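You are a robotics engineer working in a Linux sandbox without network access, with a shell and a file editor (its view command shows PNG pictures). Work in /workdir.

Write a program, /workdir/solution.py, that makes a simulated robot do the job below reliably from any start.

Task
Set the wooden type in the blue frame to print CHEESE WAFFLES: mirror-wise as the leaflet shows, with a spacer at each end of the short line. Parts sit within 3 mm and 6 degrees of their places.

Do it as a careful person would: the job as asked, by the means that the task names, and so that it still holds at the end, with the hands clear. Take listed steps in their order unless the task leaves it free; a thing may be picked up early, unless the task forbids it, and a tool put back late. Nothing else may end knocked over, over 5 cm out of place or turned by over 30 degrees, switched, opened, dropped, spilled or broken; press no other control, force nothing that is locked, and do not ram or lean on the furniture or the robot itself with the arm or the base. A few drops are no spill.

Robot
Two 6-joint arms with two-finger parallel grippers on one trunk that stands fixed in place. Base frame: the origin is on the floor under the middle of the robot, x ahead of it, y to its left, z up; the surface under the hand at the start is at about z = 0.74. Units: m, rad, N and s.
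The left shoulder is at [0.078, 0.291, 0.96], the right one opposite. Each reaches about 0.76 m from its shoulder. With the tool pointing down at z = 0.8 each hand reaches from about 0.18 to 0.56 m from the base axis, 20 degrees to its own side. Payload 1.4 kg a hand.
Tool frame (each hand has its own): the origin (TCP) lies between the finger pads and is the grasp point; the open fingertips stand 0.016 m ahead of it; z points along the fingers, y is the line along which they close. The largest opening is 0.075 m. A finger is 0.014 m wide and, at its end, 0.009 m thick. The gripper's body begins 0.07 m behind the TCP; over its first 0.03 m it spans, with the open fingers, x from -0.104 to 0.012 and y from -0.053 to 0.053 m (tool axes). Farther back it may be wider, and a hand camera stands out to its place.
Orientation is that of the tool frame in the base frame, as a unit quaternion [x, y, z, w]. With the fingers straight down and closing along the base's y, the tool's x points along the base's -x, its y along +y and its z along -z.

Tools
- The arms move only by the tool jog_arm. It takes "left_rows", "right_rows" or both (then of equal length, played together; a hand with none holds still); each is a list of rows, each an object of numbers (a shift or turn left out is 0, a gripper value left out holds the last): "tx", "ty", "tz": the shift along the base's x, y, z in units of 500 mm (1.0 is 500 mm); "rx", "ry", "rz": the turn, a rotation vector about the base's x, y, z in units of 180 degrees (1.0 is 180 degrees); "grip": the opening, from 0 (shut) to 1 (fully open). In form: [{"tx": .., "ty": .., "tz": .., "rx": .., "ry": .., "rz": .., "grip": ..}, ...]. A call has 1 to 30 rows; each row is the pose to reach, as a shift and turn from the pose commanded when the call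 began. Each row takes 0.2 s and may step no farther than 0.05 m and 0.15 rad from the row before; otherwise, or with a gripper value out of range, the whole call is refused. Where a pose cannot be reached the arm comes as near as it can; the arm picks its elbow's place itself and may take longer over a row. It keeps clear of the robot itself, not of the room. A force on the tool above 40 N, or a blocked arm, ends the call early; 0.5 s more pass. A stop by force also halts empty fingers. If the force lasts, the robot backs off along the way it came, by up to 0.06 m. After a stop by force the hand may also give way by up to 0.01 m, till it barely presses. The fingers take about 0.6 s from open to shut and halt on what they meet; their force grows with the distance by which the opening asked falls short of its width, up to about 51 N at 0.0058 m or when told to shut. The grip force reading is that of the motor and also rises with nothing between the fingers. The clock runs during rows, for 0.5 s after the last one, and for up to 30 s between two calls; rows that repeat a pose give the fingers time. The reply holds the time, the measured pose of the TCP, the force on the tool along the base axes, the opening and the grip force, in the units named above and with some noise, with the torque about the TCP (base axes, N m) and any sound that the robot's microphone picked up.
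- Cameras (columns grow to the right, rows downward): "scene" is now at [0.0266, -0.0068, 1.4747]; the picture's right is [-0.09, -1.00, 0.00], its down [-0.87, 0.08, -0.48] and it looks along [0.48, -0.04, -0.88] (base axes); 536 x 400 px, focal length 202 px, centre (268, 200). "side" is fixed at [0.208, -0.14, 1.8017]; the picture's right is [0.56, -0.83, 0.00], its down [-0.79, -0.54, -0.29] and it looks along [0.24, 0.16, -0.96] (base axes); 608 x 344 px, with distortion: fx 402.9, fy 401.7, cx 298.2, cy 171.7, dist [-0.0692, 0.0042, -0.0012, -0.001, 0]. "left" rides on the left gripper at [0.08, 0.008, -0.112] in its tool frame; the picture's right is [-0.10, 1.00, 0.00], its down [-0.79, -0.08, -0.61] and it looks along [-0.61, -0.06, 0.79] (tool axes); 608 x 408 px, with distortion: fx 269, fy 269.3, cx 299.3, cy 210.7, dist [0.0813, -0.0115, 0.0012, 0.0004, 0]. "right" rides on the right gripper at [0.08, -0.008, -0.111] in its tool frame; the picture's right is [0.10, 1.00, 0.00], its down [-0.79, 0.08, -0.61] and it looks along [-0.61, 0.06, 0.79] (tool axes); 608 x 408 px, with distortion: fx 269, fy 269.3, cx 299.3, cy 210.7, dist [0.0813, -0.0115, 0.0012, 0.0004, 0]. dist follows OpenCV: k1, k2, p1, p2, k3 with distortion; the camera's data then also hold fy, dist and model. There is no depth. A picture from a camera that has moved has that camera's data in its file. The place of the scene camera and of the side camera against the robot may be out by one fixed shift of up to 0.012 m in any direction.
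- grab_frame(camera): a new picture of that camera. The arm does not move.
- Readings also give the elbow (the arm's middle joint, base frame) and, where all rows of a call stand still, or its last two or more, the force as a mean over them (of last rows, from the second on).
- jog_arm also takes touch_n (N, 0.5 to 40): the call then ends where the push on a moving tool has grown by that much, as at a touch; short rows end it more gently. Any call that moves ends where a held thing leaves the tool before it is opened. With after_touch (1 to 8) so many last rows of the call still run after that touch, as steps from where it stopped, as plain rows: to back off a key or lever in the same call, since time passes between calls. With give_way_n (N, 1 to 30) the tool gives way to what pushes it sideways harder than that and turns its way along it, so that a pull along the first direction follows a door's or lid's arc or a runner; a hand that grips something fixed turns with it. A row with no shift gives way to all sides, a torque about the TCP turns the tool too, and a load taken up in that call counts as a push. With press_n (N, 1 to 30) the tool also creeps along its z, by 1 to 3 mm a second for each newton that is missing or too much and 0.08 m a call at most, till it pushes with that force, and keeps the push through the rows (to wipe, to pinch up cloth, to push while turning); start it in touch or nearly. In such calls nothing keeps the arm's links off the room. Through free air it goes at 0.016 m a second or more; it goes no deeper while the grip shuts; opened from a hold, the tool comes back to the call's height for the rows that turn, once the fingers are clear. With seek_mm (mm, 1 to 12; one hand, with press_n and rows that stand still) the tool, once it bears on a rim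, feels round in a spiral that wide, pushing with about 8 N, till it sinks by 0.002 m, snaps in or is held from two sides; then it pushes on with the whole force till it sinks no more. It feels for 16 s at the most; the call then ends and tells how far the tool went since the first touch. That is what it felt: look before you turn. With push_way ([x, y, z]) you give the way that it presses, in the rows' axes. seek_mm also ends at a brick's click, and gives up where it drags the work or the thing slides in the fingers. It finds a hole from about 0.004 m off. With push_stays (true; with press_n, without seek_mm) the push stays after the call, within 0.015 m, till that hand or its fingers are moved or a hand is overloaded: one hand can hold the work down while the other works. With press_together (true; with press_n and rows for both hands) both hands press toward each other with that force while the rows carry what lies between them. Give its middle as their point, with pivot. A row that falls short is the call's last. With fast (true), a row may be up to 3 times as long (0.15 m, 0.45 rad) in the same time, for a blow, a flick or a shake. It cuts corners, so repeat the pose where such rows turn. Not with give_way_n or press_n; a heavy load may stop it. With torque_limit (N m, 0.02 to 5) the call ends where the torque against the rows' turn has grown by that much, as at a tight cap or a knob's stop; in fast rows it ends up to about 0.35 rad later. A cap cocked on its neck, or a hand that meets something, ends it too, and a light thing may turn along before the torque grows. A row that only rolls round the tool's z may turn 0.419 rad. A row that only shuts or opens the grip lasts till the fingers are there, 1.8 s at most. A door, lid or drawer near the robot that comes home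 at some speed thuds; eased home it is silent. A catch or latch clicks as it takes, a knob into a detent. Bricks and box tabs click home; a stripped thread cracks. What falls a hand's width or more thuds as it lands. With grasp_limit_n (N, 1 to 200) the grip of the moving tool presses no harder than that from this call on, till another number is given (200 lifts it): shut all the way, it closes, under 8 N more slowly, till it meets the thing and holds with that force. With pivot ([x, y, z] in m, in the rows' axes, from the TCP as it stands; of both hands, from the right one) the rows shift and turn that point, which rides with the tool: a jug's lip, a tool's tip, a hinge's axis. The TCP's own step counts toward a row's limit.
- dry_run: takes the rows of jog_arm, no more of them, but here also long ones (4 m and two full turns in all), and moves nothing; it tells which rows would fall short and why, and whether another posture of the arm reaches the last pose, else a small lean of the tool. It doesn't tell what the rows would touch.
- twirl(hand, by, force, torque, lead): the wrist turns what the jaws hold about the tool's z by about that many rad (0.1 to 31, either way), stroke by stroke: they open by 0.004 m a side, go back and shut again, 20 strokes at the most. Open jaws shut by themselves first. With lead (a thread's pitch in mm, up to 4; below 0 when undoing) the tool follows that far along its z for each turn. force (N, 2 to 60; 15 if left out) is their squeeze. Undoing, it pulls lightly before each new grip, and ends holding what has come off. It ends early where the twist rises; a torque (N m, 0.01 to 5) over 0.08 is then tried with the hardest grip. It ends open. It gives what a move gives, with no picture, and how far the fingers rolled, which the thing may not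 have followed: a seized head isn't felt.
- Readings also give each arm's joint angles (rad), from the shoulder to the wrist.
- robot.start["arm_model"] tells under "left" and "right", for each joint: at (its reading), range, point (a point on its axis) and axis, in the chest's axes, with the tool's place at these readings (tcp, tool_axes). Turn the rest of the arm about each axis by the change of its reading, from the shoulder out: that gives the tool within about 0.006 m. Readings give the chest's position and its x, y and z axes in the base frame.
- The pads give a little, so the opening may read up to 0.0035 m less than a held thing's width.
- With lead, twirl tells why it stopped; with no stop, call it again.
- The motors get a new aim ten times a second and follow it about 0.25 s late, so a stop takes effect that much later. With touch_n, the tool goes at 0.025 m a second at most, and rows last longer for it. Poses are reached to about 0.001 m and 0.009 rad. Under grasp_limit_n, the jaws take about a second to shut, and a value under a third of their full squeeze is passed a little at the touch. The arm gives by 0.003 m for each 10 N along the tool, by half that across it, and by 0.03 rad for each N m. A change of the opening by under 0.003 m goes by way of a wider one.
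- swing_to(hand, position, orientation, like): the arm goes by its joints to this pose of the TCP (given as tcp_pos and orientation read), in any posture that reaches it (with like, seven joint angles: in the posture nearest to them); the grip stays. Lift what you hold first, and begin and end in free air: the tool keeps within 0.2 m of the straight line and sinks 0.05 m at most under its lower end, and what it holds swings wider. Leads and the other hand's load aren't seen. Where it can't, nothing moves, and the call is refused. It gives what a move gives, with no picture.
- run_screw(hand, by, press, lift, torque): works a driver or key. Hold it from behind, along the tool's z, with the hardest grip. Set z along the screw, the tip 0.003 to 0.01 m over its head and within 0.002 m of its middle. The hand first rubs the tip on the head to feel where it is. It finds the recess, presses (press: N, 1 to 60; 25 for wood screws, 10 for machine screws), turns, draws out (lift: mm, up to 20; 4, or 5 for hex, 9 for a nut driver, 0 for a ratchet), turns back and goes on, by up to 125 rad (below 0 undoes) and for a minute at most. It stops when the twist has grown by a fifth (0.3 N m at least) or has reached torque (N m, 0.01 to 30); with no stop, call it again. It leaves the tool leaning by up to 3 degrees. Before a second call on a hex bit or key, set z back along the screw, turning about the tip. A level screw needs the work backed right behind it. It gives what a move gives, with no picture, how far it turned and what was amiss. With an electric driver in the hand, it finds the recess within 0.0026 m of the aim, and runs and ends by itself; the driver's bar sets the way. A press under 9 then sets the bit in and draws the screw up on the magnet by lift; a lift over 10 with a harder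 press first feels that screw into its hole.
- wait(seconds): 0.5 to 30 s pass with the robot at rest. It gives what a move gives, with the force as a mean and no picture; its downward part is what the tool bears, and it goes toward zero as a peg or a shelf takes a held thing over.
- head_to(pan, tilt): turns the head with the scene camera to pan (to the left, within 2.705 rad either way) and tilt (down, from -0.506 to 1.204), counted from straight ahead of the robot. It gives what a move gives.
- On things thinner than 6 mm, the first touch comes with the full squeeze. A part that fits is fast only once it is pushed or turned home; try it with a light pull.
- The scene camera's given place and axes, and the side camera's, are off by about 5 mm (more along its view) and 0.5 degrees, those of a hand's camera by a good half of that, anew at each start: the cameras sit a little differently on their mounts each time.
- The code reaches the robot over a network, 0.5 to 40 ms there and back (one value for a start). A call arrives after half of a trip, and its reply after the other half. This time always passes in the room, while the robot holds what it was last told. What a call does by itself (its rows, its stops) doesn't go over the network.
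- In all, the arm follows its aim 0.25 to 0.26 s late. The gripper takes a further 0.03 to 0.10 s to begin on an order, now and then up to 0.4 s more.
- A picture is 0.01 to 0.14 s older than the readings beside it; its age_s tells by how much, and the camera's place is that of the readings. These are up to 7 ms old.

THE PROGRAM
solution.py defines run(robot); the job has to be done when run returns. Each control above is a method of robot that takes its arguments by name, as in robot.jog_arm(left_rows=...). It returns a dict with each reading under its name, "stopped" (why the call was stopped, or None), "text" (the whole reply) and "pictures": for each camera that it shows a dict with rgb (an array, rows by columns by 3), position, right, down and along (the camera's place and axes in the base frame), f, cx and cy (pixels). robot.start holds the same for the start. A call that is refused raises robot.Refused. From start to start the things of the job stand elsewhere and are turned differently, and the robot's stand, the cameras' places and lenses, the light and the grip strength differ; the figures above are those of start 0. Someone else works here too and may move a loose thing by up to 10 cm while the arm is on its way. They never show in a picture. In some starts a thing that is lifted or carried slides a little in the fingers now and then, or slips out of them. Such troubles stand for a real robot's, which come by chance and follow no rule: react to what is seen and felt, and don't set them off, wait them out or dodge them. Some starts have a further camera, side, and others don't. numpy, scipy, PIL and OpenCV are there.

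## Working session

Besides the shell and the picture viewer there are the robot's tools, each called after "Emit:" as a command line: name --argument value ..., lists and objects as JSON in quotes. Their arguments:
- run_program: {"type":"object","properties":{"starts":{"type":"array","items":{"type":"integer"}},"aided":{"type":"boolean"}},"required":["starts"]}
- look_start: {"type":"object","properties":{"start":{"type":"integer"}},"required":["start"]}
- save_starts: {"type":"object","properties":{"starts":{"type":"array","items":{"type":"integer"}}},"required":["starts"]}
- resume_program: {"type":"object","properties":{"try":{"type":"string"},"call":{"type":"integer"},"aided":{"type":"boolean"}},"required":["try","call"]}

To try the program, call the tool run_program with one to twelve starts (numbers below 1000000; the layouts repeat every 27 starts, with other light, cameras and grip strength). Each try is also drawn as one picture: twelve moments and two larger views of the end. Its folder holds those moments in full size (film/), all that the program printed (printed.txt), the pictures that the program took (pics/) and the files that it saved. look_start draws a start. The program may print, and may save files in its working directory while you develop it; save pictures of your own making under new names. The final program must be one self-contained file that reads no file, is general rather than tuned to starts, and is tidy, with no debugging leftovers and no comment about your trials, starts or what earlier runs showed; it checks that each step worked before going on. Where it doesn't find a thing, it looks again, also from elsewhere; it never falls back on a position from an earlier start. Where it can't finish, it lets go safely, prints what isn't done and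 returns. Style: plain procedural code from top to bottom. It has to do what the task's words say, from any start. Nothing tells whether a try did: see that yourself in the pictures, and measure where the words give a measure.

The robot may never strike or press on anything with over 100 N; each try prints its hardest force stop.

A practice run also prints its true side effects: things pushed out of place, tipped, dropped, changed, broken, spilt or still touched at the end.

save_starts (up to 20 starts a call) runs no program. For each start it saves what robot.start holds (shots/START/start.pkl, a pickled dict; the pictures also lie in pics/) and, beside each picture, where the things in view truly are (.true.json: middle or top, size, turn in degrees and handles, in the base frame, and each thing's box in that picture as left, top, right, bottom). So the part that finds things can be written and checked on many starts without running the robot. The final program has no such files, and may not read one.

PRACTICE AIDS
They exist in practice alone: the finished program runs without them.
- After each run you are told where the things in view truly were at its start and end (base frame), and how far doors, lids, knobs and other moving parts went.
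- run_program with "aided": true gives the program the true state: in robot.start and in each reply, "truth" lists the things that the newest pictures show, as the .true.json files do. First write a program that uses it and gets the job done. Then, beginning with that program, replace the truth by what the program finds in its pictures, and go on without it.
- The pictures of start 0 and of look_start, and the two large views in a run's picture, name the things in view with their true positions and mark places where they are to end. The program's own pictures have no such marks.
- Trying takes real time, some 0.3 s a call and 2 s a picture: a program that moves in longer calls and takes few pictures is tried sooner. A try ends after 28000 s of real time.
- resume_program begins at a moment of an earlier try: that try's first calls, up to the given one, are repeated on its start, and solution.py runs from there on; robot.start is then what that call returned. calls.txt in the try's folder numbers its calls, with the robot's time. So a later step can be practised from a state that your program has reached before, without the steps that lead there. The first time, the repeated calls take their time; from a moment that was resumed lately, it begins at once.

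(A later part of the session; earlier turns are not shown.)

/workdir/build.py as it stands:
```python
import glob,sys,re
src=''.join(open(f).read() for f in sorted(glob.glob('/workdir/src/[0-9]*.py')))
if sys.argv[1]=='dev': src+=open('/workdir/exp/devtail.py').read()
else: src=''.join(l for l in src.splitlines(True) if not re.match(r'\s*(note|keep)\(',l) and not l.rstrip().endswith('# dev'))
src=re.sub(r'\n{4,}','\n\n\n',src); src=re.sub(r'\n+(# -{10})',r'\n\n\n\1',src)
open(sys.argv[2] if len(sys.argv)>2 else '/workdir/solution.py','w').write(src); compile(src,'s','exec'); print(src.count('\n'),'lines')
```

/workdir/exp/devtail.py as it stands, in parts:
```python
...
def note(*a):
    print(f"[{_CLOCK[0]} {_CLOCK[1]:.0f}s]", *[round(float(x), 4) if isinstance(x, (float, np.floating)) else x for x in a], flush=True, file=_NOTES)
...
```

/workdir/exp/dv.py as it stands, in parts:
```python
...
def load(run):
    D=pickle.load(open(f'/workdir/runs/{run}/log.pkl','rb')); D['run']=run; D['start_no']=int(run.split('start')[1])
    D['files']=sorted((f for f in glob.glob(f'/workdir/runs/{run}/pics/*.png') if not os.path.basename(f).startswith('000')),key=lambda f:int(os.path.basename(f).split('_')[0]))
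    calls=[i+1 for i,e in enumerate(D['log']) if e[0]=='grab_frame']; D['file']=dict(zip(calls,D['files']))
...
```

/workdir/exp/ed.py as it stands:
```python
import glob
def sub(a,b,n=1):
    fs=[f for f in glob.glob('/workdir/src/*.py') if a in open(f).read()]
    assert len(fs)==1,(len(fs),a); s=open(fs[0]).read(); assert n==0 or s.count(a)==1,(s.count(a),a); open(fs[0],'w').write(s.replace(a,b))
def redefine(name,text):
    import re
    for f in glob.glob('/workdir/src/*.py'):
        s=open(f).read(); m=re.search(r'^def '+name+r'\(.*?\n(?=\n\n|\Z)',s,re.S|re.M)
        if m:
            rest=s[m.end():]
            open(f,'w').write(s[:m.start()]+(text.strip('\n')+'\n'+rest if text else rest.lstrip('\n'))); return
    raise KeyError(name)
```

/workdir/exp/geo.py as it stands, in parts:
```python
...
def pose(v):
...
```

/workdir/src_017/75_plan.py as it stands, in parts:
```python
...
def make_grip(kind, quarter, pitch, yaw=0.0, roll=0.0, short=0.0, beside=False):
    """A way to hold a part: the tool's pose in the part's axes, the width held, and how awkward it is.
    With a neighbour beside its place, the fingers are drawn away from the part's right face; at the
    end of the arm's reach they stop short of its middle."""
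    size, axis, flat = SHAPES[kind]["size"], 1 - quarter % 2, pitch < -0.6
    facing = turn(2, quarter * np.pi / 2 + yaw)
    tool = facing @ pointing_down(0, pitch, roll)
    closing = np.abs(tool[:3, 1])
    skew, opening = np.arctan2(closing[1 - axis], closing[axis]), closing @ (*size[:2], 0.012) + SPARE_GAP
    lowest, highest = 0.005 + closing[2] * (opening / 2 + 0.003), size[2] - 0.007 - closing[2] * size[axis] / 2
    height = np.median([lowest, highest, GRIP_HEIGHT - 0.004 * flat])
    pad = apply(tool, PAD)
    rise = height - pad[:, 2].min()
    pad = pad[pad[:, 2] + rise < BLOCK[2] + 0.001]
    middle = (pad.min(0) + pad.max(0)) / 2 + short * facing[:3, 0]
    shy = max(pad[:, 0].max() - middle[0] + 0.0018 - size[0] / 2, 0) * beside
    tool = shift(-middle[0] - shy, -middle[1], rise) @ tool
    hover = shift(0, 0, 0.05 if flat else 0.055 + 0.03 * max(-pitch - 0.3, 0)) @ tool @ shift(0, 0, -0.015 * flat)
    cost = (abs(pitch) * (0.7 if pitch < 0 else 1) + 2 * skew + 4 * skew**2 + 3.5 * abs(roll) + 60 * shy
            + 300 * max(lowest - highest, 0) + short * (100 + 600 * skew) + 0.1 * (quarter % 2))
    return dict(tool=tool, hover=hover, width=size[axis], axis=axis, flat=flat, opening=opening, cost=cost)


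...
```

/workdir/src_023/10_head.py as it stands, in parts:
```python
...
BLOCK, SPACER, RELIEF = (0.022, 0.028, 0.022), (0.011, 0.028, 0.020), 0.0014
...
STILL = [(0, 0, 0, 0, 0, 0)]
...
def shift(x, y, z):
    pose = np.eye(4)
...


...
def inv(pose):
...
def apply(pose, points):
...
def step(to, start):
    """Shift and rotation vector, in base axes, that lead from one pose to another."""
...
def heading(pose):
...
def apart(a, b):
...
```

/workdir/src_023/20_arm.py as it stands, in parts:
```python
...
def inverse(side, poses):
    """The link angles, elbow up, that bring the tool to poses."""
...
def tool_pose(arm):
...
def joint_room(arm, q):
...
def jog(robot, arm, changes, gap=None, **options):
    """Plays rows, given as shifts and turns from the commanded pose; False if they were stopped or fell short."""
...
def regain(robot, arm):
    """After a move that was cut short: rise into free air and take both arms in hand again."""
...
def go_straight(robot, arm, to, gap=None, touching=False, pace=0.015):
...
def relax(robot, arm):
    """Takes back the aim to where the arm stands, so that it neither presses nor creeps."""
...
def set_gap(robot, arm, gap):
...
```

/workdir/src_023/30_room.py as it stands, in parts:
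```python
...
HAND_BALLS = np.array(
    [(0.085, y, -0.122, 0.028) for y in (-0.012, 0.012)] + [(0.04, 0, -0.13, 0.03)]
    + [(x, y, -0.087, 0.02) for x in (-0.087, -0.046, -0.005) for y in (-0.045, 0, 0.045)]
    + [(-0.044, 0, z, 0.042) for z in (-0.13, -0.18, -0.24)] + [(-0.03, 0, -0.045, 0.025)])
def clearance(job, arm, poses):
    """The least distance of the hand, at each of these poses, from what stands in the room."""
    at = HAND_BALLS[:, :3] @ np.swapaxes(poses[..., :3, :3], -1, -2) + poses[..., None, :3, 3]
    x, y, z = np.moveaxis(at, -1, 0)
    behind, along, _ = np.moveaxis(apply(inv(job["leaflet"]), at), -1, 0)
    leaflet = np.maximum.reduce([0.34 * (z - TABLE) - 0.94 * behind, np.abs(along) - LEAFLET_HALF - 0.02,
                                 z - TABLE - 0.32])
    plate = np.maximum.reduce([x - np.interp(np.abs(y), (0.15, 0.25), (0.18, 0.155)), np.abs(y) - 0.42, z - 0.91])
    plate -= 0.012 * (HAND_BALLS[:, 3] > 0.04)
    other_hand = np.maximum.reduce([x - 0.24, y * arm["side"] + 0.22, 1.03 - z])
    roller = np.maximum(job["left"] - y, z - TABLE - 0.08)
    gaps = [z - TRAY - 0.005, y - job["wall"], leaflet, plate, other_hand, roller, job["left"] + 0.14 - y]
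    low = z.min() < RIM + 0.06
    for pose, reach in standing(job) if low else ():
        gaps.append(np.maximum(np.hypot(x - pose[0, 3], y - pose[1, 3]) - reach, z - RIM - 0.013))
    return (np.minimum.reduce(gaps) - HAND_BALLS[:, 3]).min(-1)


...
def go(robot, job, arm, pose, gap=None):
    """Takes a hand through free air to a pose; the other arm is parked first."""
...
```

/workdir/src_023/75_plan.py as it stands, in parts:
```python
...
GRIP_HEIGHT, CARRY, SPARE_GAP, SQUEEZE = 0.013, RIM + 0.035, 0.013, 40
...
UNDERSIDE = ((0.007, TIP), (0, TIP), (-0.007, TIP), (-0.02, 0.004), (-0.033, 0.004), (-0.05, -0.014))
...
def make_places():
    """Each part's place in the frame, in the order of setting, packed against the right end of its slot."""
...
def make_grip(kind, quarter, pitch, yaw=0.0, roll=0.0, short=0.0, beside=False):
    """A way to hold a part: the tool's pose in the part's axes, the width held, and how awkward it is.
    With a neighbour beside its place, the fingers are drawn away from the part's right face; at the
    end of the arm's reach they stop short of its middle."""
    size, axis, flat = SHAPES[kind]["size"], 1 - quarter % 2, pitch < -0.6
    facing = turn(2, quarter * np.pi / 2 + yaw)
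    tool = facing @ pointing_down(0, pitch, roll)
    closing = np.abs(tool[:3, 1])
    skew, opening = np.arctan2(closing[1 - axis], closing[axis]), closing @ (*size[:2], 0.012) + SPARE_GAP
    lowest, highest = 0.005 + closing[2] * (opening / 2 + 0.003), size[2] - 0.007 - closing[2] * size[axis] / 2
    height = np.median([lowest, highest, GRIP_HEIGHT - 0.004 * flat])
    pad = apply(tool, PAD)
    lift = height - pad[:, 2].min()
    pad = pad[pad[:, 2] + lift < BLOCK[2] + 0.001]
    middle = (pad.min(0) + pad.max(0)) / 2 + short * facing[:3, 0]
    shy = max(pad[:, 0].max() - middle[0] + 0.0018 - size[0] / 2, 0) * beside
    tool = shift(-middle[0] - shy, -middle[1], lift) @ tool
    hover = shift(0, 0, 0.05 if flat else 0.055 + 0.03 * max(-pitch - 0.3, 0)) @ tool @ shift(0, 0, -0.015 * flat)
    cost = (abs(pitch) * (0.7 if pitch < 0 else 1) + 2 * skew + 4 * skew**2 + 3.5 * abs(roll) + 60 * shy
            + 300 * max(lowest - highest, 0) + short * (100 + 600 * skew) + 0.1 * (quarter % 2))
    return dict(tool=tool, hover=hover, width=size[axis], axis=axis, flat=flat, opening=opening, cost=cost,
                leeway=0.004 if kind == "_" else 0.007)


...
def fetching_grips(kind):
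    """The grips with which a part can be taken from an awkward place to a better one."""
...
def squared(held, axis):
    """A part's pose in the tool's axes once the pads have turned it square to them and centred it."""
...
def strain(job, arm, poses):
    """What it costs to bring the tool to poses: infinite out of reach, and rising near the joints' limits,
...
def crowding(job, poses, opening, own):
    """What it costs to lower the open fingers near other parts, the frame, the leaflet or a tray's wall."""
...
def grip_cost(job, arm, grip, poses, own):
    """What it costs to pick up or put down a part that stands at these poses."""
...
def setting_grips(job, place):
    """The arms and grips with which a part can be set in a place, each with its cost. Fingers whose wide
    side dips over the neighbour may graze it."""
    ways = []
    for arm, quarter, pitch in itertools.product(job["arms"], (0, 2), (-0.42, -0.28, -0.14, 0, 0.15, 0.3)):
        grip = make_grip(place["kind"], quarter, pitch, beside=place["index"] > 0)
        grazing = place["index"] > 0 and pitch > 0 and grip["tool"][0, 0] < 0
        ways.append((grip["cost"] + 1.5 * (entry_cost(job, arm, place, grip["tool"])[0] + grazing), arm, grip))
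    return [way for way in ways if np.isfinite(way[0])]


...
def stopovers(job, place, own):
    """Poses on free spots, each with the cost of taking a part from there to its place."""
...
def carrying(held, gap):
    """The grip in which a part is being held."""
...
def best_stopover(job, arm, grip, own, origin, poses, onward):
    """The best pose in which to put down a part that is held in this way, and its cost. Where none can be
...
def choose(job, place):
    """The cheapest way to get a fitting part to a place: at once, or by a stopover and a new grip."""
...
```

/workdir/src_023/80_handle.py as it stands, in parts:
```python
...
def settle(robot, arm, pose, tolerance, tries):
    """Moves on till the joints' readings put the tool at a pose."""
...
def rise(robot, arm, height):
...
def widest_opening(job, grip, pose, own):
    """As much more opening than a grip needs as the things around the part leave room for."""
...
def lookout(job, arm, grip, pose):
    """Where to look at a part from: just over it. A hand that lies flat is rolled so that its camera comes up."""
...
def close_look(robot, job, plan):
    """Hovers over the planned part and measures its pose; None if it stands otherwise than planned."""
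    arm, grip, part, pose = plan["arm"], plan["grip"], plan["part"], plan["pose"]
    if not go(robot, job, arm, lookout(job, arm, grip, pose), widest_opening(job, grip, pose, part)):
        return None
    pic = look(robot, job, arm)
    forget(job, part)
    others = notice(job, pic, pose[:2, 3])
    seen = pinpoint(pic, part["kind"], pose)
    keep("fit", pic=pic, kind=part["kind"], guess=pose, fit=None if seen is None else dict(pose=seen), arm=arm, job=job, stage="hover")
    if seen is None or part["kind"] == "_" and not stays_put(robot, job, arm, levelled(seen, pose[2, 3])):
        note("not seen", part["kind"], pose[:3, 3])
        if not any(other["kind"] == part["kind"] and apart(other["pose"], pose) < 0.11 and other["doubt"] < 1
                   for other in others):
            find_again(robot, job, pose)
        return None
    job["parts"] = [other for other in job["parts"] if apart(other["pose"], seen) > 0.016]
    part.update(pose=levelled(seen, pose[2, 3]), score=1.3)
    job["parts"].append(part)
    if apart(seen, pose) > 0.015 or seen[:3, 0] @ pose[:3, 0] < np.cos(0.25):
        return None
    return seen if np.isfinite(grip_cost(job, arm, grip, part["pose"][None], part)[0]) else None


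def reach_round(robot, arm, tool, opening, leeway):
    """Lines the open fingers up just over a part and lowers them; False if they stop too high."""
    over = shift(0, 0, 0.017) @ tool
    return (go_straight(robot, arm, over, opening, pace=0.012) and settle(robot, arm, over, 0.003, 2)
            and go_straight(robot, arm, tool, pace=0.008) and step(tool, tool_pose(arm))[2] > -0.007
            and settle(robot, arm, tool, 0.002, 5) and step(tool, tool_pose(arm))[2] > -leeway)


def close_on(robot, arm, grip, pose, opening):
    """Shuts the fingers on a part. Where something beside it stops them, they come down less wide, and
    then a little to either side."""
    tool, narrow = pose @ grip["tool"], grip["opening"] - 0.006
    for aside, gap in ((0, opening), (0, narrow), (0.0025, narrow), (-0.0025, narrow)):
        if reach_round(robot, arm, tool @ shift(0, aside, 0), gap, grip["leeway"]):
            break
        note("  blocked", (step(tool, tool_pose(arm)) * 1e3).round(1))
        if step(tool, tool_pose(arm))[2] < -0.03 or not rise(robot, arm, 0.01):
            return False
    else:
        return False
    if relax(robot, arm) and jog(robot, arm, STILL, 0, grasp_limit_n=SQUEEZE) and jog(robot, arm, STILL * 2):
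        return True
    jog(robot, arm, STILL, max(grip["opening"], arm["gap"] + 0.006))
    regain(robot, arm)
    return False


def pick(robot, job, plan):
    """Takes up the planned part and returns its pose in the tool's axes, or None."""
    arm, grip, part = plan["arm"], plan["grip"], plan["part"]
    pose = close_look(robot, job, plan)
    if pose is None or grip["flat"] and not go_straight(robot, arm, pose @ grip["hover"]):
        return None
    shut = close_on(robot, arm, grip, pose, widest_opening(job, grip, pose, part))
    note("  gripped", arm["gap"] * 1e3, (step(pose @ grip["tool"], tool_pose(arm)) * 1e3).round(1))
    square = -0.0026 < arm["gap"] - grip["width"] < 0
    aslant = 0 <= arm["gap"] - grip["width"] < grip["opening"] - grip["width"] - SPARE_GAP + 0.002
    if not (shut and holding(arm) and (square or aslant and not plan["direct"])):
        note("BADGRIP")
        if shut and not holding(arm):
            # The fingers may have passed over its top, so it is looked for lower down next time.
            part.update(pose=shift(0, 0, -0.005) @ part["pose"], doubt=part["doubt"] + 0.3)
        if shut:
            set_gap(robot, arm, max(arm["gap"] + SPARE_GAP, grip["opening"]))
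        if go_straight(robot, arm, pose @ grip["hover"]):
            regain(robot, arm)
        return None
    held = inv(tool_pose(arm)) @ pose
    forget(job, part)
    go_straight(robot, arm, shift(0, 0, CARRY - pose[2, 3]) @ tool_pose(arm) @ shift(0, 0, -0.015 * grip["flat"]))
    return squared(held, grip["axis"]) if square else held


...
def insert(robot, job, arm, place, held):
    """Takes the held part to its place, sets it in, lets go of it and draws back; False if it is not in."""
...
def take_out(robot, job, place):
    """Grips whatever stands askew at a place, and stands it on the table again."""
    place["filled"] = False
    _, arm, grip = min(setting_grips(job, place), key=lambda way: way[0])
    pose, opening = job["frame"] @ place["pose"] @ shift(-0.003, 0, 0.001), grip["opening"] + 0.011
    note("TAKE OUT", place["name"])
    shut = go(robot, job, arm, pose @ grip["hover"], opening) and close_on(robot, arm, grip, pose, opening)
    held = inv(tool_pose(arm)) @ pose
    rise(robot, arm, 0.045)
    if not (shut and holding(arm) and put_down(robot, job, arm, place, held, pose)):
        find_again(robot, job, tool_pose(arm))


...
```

```bash
cd /workdir; PYTHONPATH=exp python3 - <<'E'
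from ed import *
sub('''    height = np.median([lowest, highest, GRIP_HEIGHT - 0.004 * flat])
''','''    height = np.median([lowest, highest, GRIP_HEIGHT - max(0.004 * flat, 0.003 * (kind == "_"))])
''')
sub('''    return dict(tool=tool, hover=hover, width=size[axis], axis=axis, flat=flat, opening=opening, cost=cost,
                leeway=0.004 if kind == "_" else 0.007)
''','''    return dict(tool=tool, hover=hover, width=size[axis], axis=axis, flat=flat, opening=opening, cost=cost)
''')
sub('''        grazing = place["index"] > 0 and pitch > 0 and grip["tool"][0, 0] < 0
''','''        x, _, z = apply(grip["tool"], np.insert(UNDERSIDE[4], 1, 0))
        grazing = place["index"] > 0 and x > 0 and z < BLOCK[2] + 0.002
''')
sub('''    return (np.minimum.reduce(gaps) - HAND_BALLS[:, 3]).min(-1)
''','''    x, _, z = np.moveaxis(poses[..., :3, 3], -1, 0)
    fingers_to_plate = np.maximum(x - 0.195, np.abs(z - 0.87) - 0.07)
    return np.minimum((np.minimum.reduce(gaps) - HAND_BALLS[:, 3]).min(-1), fingers_to_plate)
''')
redefine('reach_round','''
def too_high(arm, pose):
    return tool_pose(arm)[2, 3] - pose[2, 3]


def reach_round(robot, arm, tool, opening):
    """Lines the open fingers up just over a part and lowers them; False if something stops them early."""
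    over = shift(0, 0, 0.017) @ tool
    if not (go_straight(robot, arm, over, opening, pace=0.012) and settle(robot, arm, over, 0.003, 2)):
        return False
    lead = arm["lead"].copy()
    down = (go_straight(robot, arm, tool, pace=0.008) and too_high(arm, tool) < 0.009
            and settle(robot, arm, tool, 0.002, 5))
    if too_high(arm, tool) > 0.002:
        # The fingers rest on something, which tells nothing about the joints' friction.
        arm["lead"] = lead
    return down
''')
redefine('close_on','''
def close_on(robot, arm, grip, pose, opening, leeway):
    """Shuts the fingers on a part. Where they end too high on it, they come down again less wide, and
    then a little to either side."""
    tool, narrow = pose @ grip["tool"], grip["opening"] - 0.006
    for aside, gap in ((0, opening), (0, narrow), (0.0025, narrow), (-0.0025, narrow)):
        if reach_round(robot, arm, tool @ shift(0, aside, 0), gap) and too_high(arm, tool) < leeway:
            shut = relax(robot, arm) and jog(robot, arm, STILL, 0, grasp_limit_n=SQUEEZE) and jog(robot, arm, STILL * 2)
            if shut and too_high(arm, tool) < leeway:
                return True
            note("  REOPEN", shut)
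            set_gap(robot, arm, max(grip["opening"], arm["gap"] + 0.006))
            if not shut:
                regain(robot, arm)
        note("  blocked", (step(tool, tool_pose(arm)) * 1e3).round(1))
        if too_high(arm, tool) > 0.03 or not rise(robot, arm, 0.01):
            break
    return False
''')
sub('''    shut = close_on(robot, arm, grip, pose, widest_opening(job, grip, pose, part))
''','''    opening = widest_opening(job, grip, pose, part)
    # A spacer is low, and slips from a shallow grip; but beside a tray's wall the fingers get no deeper.
    free_spacer = part["kind"] == "_" and crowding(job, (pose @ grip["tool"])[None], opening, part)[0] < 1
    shut = close_on(robot, arm, grip, pose, opening, 0.004 if free_spacer else 0.0075)
''')
sub('''and close_on(robot, arm, grip, pose, opening)
''','''and close_on(robot, arm, grip, pose, opening, 0.008)
''')
sub('''    if not go(robot, job, arm, lookout(job, arm, grip, pose), widest_opening(job, grip, pose, part)):
        return None
''','''    if not go(robot, job, arm, lookout(job, arm, grip, pose), widest_opening(job, grip, pose, part)):
        job["failed"].append((arm["side"], pose @ grip["tool"]))
        return None
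''')
E
cd exp; cat > t_plan2.py <<'E'
from dv import *
def mapjob(run):
    D=load(run); job=[k for k in D['kept'] if k['tag']=='map'][0]['job']; job['failed']=[]
    return job
for run in sys.argv[1:]:
    job=mapjob(run); out=[]; t0=time.time()
    for place in make_places():
        txt=place['kind']+':'
        for n in range(3):
            p=choose(job,place)
            if p is None: txt+='NONE'; break
            g=p['grip']; T=g['tool']; sk=np.degrees(np.arctan2(T[0,1],T[1,1])); sk=(sk+45)%90-45; ro=np.degrees(np.arcsin(T[2,1]))
            txt+=f"{p['arm']['name'][0]}{np.degrees(np.arcsin(T[2,0])):.0f}"+('S' if g['axis']==0 else '')+(f"s{sk:.0f}" if abs(sk)>1 else '')+(f"r{ro:.0f}" if abs(ro)>1 else '')+(f"({p['cost']:.1f})" if p['cost']>1.5 else '')
            if p['direct']: job['parts']=[q for q in job['parts'] if q is not p['part']]; break
            p['part']['pose']=best_stopover(job,p['arm'],carrying(squared(inv(T),g['axis']),g['width']),p['part'],p['pose'],*stopovers(job,place,p['part']))[1]; txt+='>'
        out.append(txt)
    print(int(run.split('start')[1])%27,run,round(time.time()-t0),' '.join(out),flush=True)
E
cat devtail.py | head -60; (python3 t_plan2.py 023_start261 023_start264 023_start286 023_start272 023_start268 023_start285 > o1.txt & python3 t_plan2.py 020_start245 020_start248 020_start259 023_start263 023_start266 023_start282 > o2.txt; wait); cat o1.txt o2.txt
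```

```text
# ---- development harness
import copy as _copy, pickle as _pickle, time as _time, os as _os, traceback as _tb
np.set_printoptions(precision=4, suppress=True, linewidth=220, legacy='1.25')
_LOG, _KEPT, _CLOCK = [], [], [0, 0.0]
_NOTES = open('notes.txt', 'w')
def note(*a):
    print(f"[{_CLOCK[0]} {_CLOCK[1]:.0f}s]", *[round(float(x), 4) if isinstance(x, (float, np.floating)) else x for x in a], flush=True, file=_NOTES)
def keep(tag, **k):
    if 'pic' in k: k['pic'] = {a: b for a, b in k['pic'].items() if a not in ('rgb', 'free')}
    if 'job' in k: k['job'] = {a: b for a, b in k['job'].items() if a not in ('ground', 'off_trays', 'arms', 'dice')}
    _KEPT.append(dict(_copy.deepcopy(k), tag=tag, call=_CLOCK[0]))
class _Rec:
    def __init__(s, r): s.r = r; s.start = r.start; s.Refused = r.Refused
    def __getattr__(s, n):
        def f(**k):
            _CLOCK[0] += 1
            try: out = getattr(s.r, n)(**k)
            except s.Refused as e:
                _LOG.append((n, k, str(e))); note('REFUSED', n, e); raise
            _CLOCK[1] = out.get('time_s', _CLOCK[1])
            _LOG.append((n, k, dict({a: b for a, b in out.items() if a != 'text'}, pictures={c: {a: b for a, b in p.items() if a != 'rgb'} for c, p in out.get('pictures', {}).items()})))
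            if out.get('stopped'): note('STOPPED', n, out['stopped'])
            return out
        return f
_run = run
def run(robot):
    t = _time.process_time()
    try: _run(_Rec(robot))
    finally:
        note('cpu', _time.process_time() - t)
        if not _os.environ.get('REPLAY'): _pickle.dump(dict(start=robot.start, log=_LOG, kept=_KEPT), open('log.pkl', 'wb'))Traceback (most recent call last):
  File "/workdir/exp/t_plan2.py", line 10, in <module>
    p=choose(job,place)
  File "<string>", line 1239, in choose
  File "<string>", line 1167, in setting_grips
KeyError: 'arms'
Traceback (most recent call last):
  File "/workdir/exp/t_plan2.py", line 10, in <module>
    p=choose(job,place)
  File "<string>", line 1239, in choose
  File "<string>", line 1167, in setting_grips
KeyError: 'arms'
```

```bash
cd /workdir/exp; python3 - <<'E'
s=open('t_plan2.py').read()
s=s.replace("job['failed']=[]\n","job['failed']=[]; job['arms']=[[k['arm'] for k in D['looks'] if k['arm']['side']==s][-1] for s in (1,-1)]\n")
open('t_plan2.py','w').write(s)
E
(python3 t_plan2.py 023_start261 023_start264 023_start286 023_start272 023_start268 023_start285 > o1.txt & python3 t_plan2.py 020_start245 020_start248 020_start259 023_start263 023_start266 023_start282 > o2.txt; wait); cat o1.txt o2.txt
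```

```text
18 023_start261 16 _:l0 C:r-16 H:r0 E:l-8 E:l-8 S:r-8 E:l-16 _:l-32r-16(4.5)>l-16 W:l-16 A:r-8 F:l0>l0 F:r0Sr9(1.6)>r0 L:r0S>r0 E:l0>l0 S:r-16
21 023_start264 15 _:r0 C:r-23>r0 H:r-16 E:r0 E:l-24 S:r-8 E:r0S>r0 _:l-8 W:l0>r-16 A:r0 F:l-16 F:r0 L:r0 E:l-23S>r0 S:r-24
16 023_start286 26 _:l-11(1.7)>r17 C:r9 H:r0 E:l0 E:l0 S:r0 E:r0S>r0 _:r0(3.1) W:l0(3.4)>r17(2.6) A:r17 F:r9 F:l-11>r0 L:r0 E:r-11S(2.3)>r0 S:r-16
2 023_start272 23 _:l-16 C:r0>r0 H:r0 E:r0 E:l-24 S:r17(2.2)>r0 E:l0>l0 _:l-24 W:l-8 A:l-11S>l0 F:r-11S>r0 F:l-39S(2.3)>l0 L:r0 E:l-11>l0 S:r-23s6r8(3.0)>r0
25 023_start268 41 _:l-23>r0 C:r-23S>r0 H:r0Sr9(1.7)>r0 E:r0 E:l0S>r0 S:r0 E:l-23>r0 _:r17(2.3)>r0 W:l0>r0 A:r0 F:r0 F:r-24 L:l-39(2.5)>r0 E:l-8(2.0) S:r0
15 023_start285 24 _:r0 C:r0 H:r-24 E:r0 E:l-11(1.6)>r-24 S:r-39S(3.1)>r-24 E:l0(1.9)>r-24 _:l-23S(3.0)>r-24 W:l-23S(1.5)>r-24 A:l-11>r-16 F:r0 F:r-32S>r0 L:r0 E:r-39(2.4)>r-8 S:r-49(3.1)>r-8
2 020_start245 16 _:l-16 C:r0>r0 H:r0 E:r-8 E:l-24 S:r17S(2.3)>r0 E:l0>l0 _:l-24 W:l-8 A:r-24 F:r-11S>r0 F:l-39S(2.3)>l0 L:r0 E:l0>l0 S:r-23s6r8(3.0)>r0
5 020_start248 17 _:l-8 C:r-16 H:r-16 E:l-16 E:r-24 S:r0 E:l0S>l0 _:r-16(1.8) W:r-39Ss-6r7(3.7)>l-8 A:l-11S>l0 F:l0 F:r-8 L:r-8 E:r-24(3.2) S:r-24
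16 020_start259 29 _:l-11(1.7)>r9 C:r9 H:r0 E:l0 E:l0 S:r0 E:r0S>r0 _:r0(3.0) W:l0(3.2)>r17(2.3) A:r17 F:r9 F:l-11>r0 L:r0 E:r0S(2.5)>r0 S:r-16
20 023_start263 13 _:r0 C:r-16 H:r0 E:r-24 E:l0 S:r-16 E:l-24(1.6) _:l-8 W:l0>l-16 A:l0>l-8 F:l0 F:r-24 L:r-8 E:l-39S(1.6)>l0 S:r0
23 023_start266 12 _:r0 C:r0 H:r0S>r0 E:r-8 E:r-8 S:r0 E:r0 _:l-16 W:r-23>r0 A:l0>r0 F:r0 F:l-32(1.5)>r0 L:r0S>r0 E:l0S>r0 S:r-16
12 023_start282 39 _:r-24 C:r-39S(2.6)>r-24 H:r-24 E:l17(1.6) E:l0(1.9)>l17 S:r0S(2.7)>l9(1.8) E:l-39(3.2)>l9 _:l-24(1.9) W:l0 A:l-39Ss-10(3.2)>l-24 F:l-16 F:r-39(1.7)>r-24 L:r0(2.0)>l-24 E:r-39S(2.5)>l0 S:r0(2.0)>l-24
```

```bash
cd /workdir/exp; cat > z38.py <<'E'
from dv import *
def mapjob(run):
    D=load(run); job=[k for k in D['kept'] if k['tag']=='map'][0]['job']; job['failed']=[]; job['arms']=[[k['arm'] for k in D['looks'] if k['arm']['side']==s][-1] for s in (1,-1)]
    return job
job=mapjob(sys.argv[1]); xy=np.array(sys.argv[2].split(','),float)
part=min(job['parts'],key=lambda p:np.linalg.norm(p['pose'][:2,3]-xy)); print(part['kind'],part['pose'][:3,3]*1e3,np.degrees(heading(part['pose'])))
print([(p['kind'],(p['pose'][:2,3]*1e3).round()) for p in job['parts'] if apart(p['pose'],part['pose'])<.1],[(p[:2,3],h) for p,h in job['trays']],job['frame'][:2,3])
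G=fetching_grips(part['kind']); rows=[]
for arm in job['arms']:
    tools=part['pose']@np.array([g['tool'] for g in G]); st=strain(job,arm,tools)
    for i in np.flatnonzero(np.isfinite(st)):
        g=G[i]; c=g['cost']+grip_cost(job,arm,g,part['pose'][None],part)[0]
        T=g['tool']; sk=(np.degrees(np.arctan2(T[0,1],T[1,1]))+45)%90-45
        rows.append((c,f"{arm['name'][0]} {'S' if g['axis']==0 else 'E'} p{np.degrees(np.arcsin(T[2,0])):.0f} r{np.degrees(np.arcsin(T[2,1])):.0f} s{sk:.0f} gc{g['cost']:.1f} st{st[i]:.1f} hov{strain(job,arm,(part['pose']@g['hover'])[None])[0]:.1f} cl{clearance(job,arm,tools[i][None])[0]*1e3:.0f} room{joint_room(arm,inverse(arm['side'],tools[i])):.2f}"))
for c,t in sorted(rows)[:25]: print(round(c,1),t)
E
python3 z38.py 023_start261 0.215,-0.124;  grep -nE "PLAN _|SHORT|blocked|BADGRIP|not seen|TROUBLE|NOT IN|DROP" -A1 ../runs/019_start234/notes.txt | cut -c1-200 | head -40
```

```text
_ [ 218.24 -130.22  740.  ] 66.0
[('_', array([ 218., -130.]))] [(array([ 0.36, -0.19]), array([0.1 , 0.09])), (array([0.36, 0.28]), array([0.1 , 0.09]))] [0.35 0.04]
3.0 l E p-32 r-16 s-0 gc2.2 st0.6 hov0.1 cl2 room0.88
3.4 r S p-39 r14 s18 gc2.7 st0.6 hov0.4 cl6 room0.16
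3.6 l E p-23 r-17 s-3 gc2.5 st0.6 hov0.3 cl1 room0.68
3.7 l E p-32 r-16 s-10 gc2.8 st0.5 hov0.3 cl4 room0.98
3.8 l E p-32 r-16 s10 gc2.7 st1.1 hov0.0 cl-1 room0.68
3.9 r S p-45 r7 s24 gc2.7 st1.2 hov0.5 cl-0 room0.13
4.0 r E p17 r9 s3 gc1.0 st0.7 hov0.5 cl1 room0.72
4.0 l E p-39 r-14 s2 gc2.1 st1.9 hov0.0 cl-4 room0.84
4.0 l E p-23 r-17 s-13 gc3.1 st0.4 hov0.4 cl6 room0.84
4.0 r S p-39 r14 s28 gc3.7 st0.4 hov0.0 cl5 room0.32
4.1 r S p-45 r13 s27 gc3.6 st0.5 hov0.3 cl6 room0.20
4.1 r E p0 r9 s0 gc0.6 st3.0 hov3.0 cl-8 room0.75
4.2 r E p-11 r18 s-4 gc2.6 st0.9 hov0.9 cl-1 room0.65
4.4 r S p-32 r16 s10 gc2.1 st2.3 hov0.3 cl-5 room0.15
4.4 r E p0 r18 s0 gc2.4 st0.3 hov0.3 cl7 room0.82
4.5 r S p-32 r16 s20 gc2.8 st1.7 hov0.0 cl-4 room0.30
4.5 l E p-11 r-18 s-6 gc2.7 st0.7 hov1.0 cl1 room0.38
4.6 l E p-11 r-18 s-16 gc3.4 st0.4 hov0.4 cl5 room0.51
4.6 l E p-39 r-14 s12 gc2.7 st1.9 hov0.0 cl-4 room0.81
4.6 r E p-11 r18 s-14 gc3.2 st0.6 hov0.6 cl1 room0.70
4.6 l E p-39 r-14 s-8 gc2.4 st1.9 hov0.0 cl-4 room0.90
4.7 r S p-39 r7 s14 gc1.9 st2.9 hov0.6 cl-6 room0.07
4.9 l E p-39 r-7 s6 gc1.3 st3.6 hov0.2 cl-11 room0.90
4.9 r S p-49 r6 s33 gc3.8 st1.2 hov0.2 cl-2 room0.23
5.0 r S p-32 r16 s30 gc3.8 st1.2 hov0.0 cl-2 room0.45grep: ../runs/019_start234/notes.txt: No such file or directory
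```

```bash
cd /workdir; grep -c DROPPED runs/0{16,17,18,19,20,23}_*/notes.txt | grep -v ':0'; ls runs | grep -E '^0(16|17|18|19|20|23)' | wc -l; python3 build.py dev; python3 exp/lint.py solution.py | head
```

```text
runs/017_start70/notes.txt:1
runs/020_start259/notes.txt:1
runs/023_start264/notes.txt:1
72
1728 lines
unused top []
unused keys ['call', 'start', 'tag', 'log', 'kept']
long [(190, 122), (963, 125), (1327, 135), (1543, 162), (1566, 185), (1638, 181), (1704, 149), (1718, 186), (1728, 124)]
no doc ['turn', 'blend', 'look', 'run']
```

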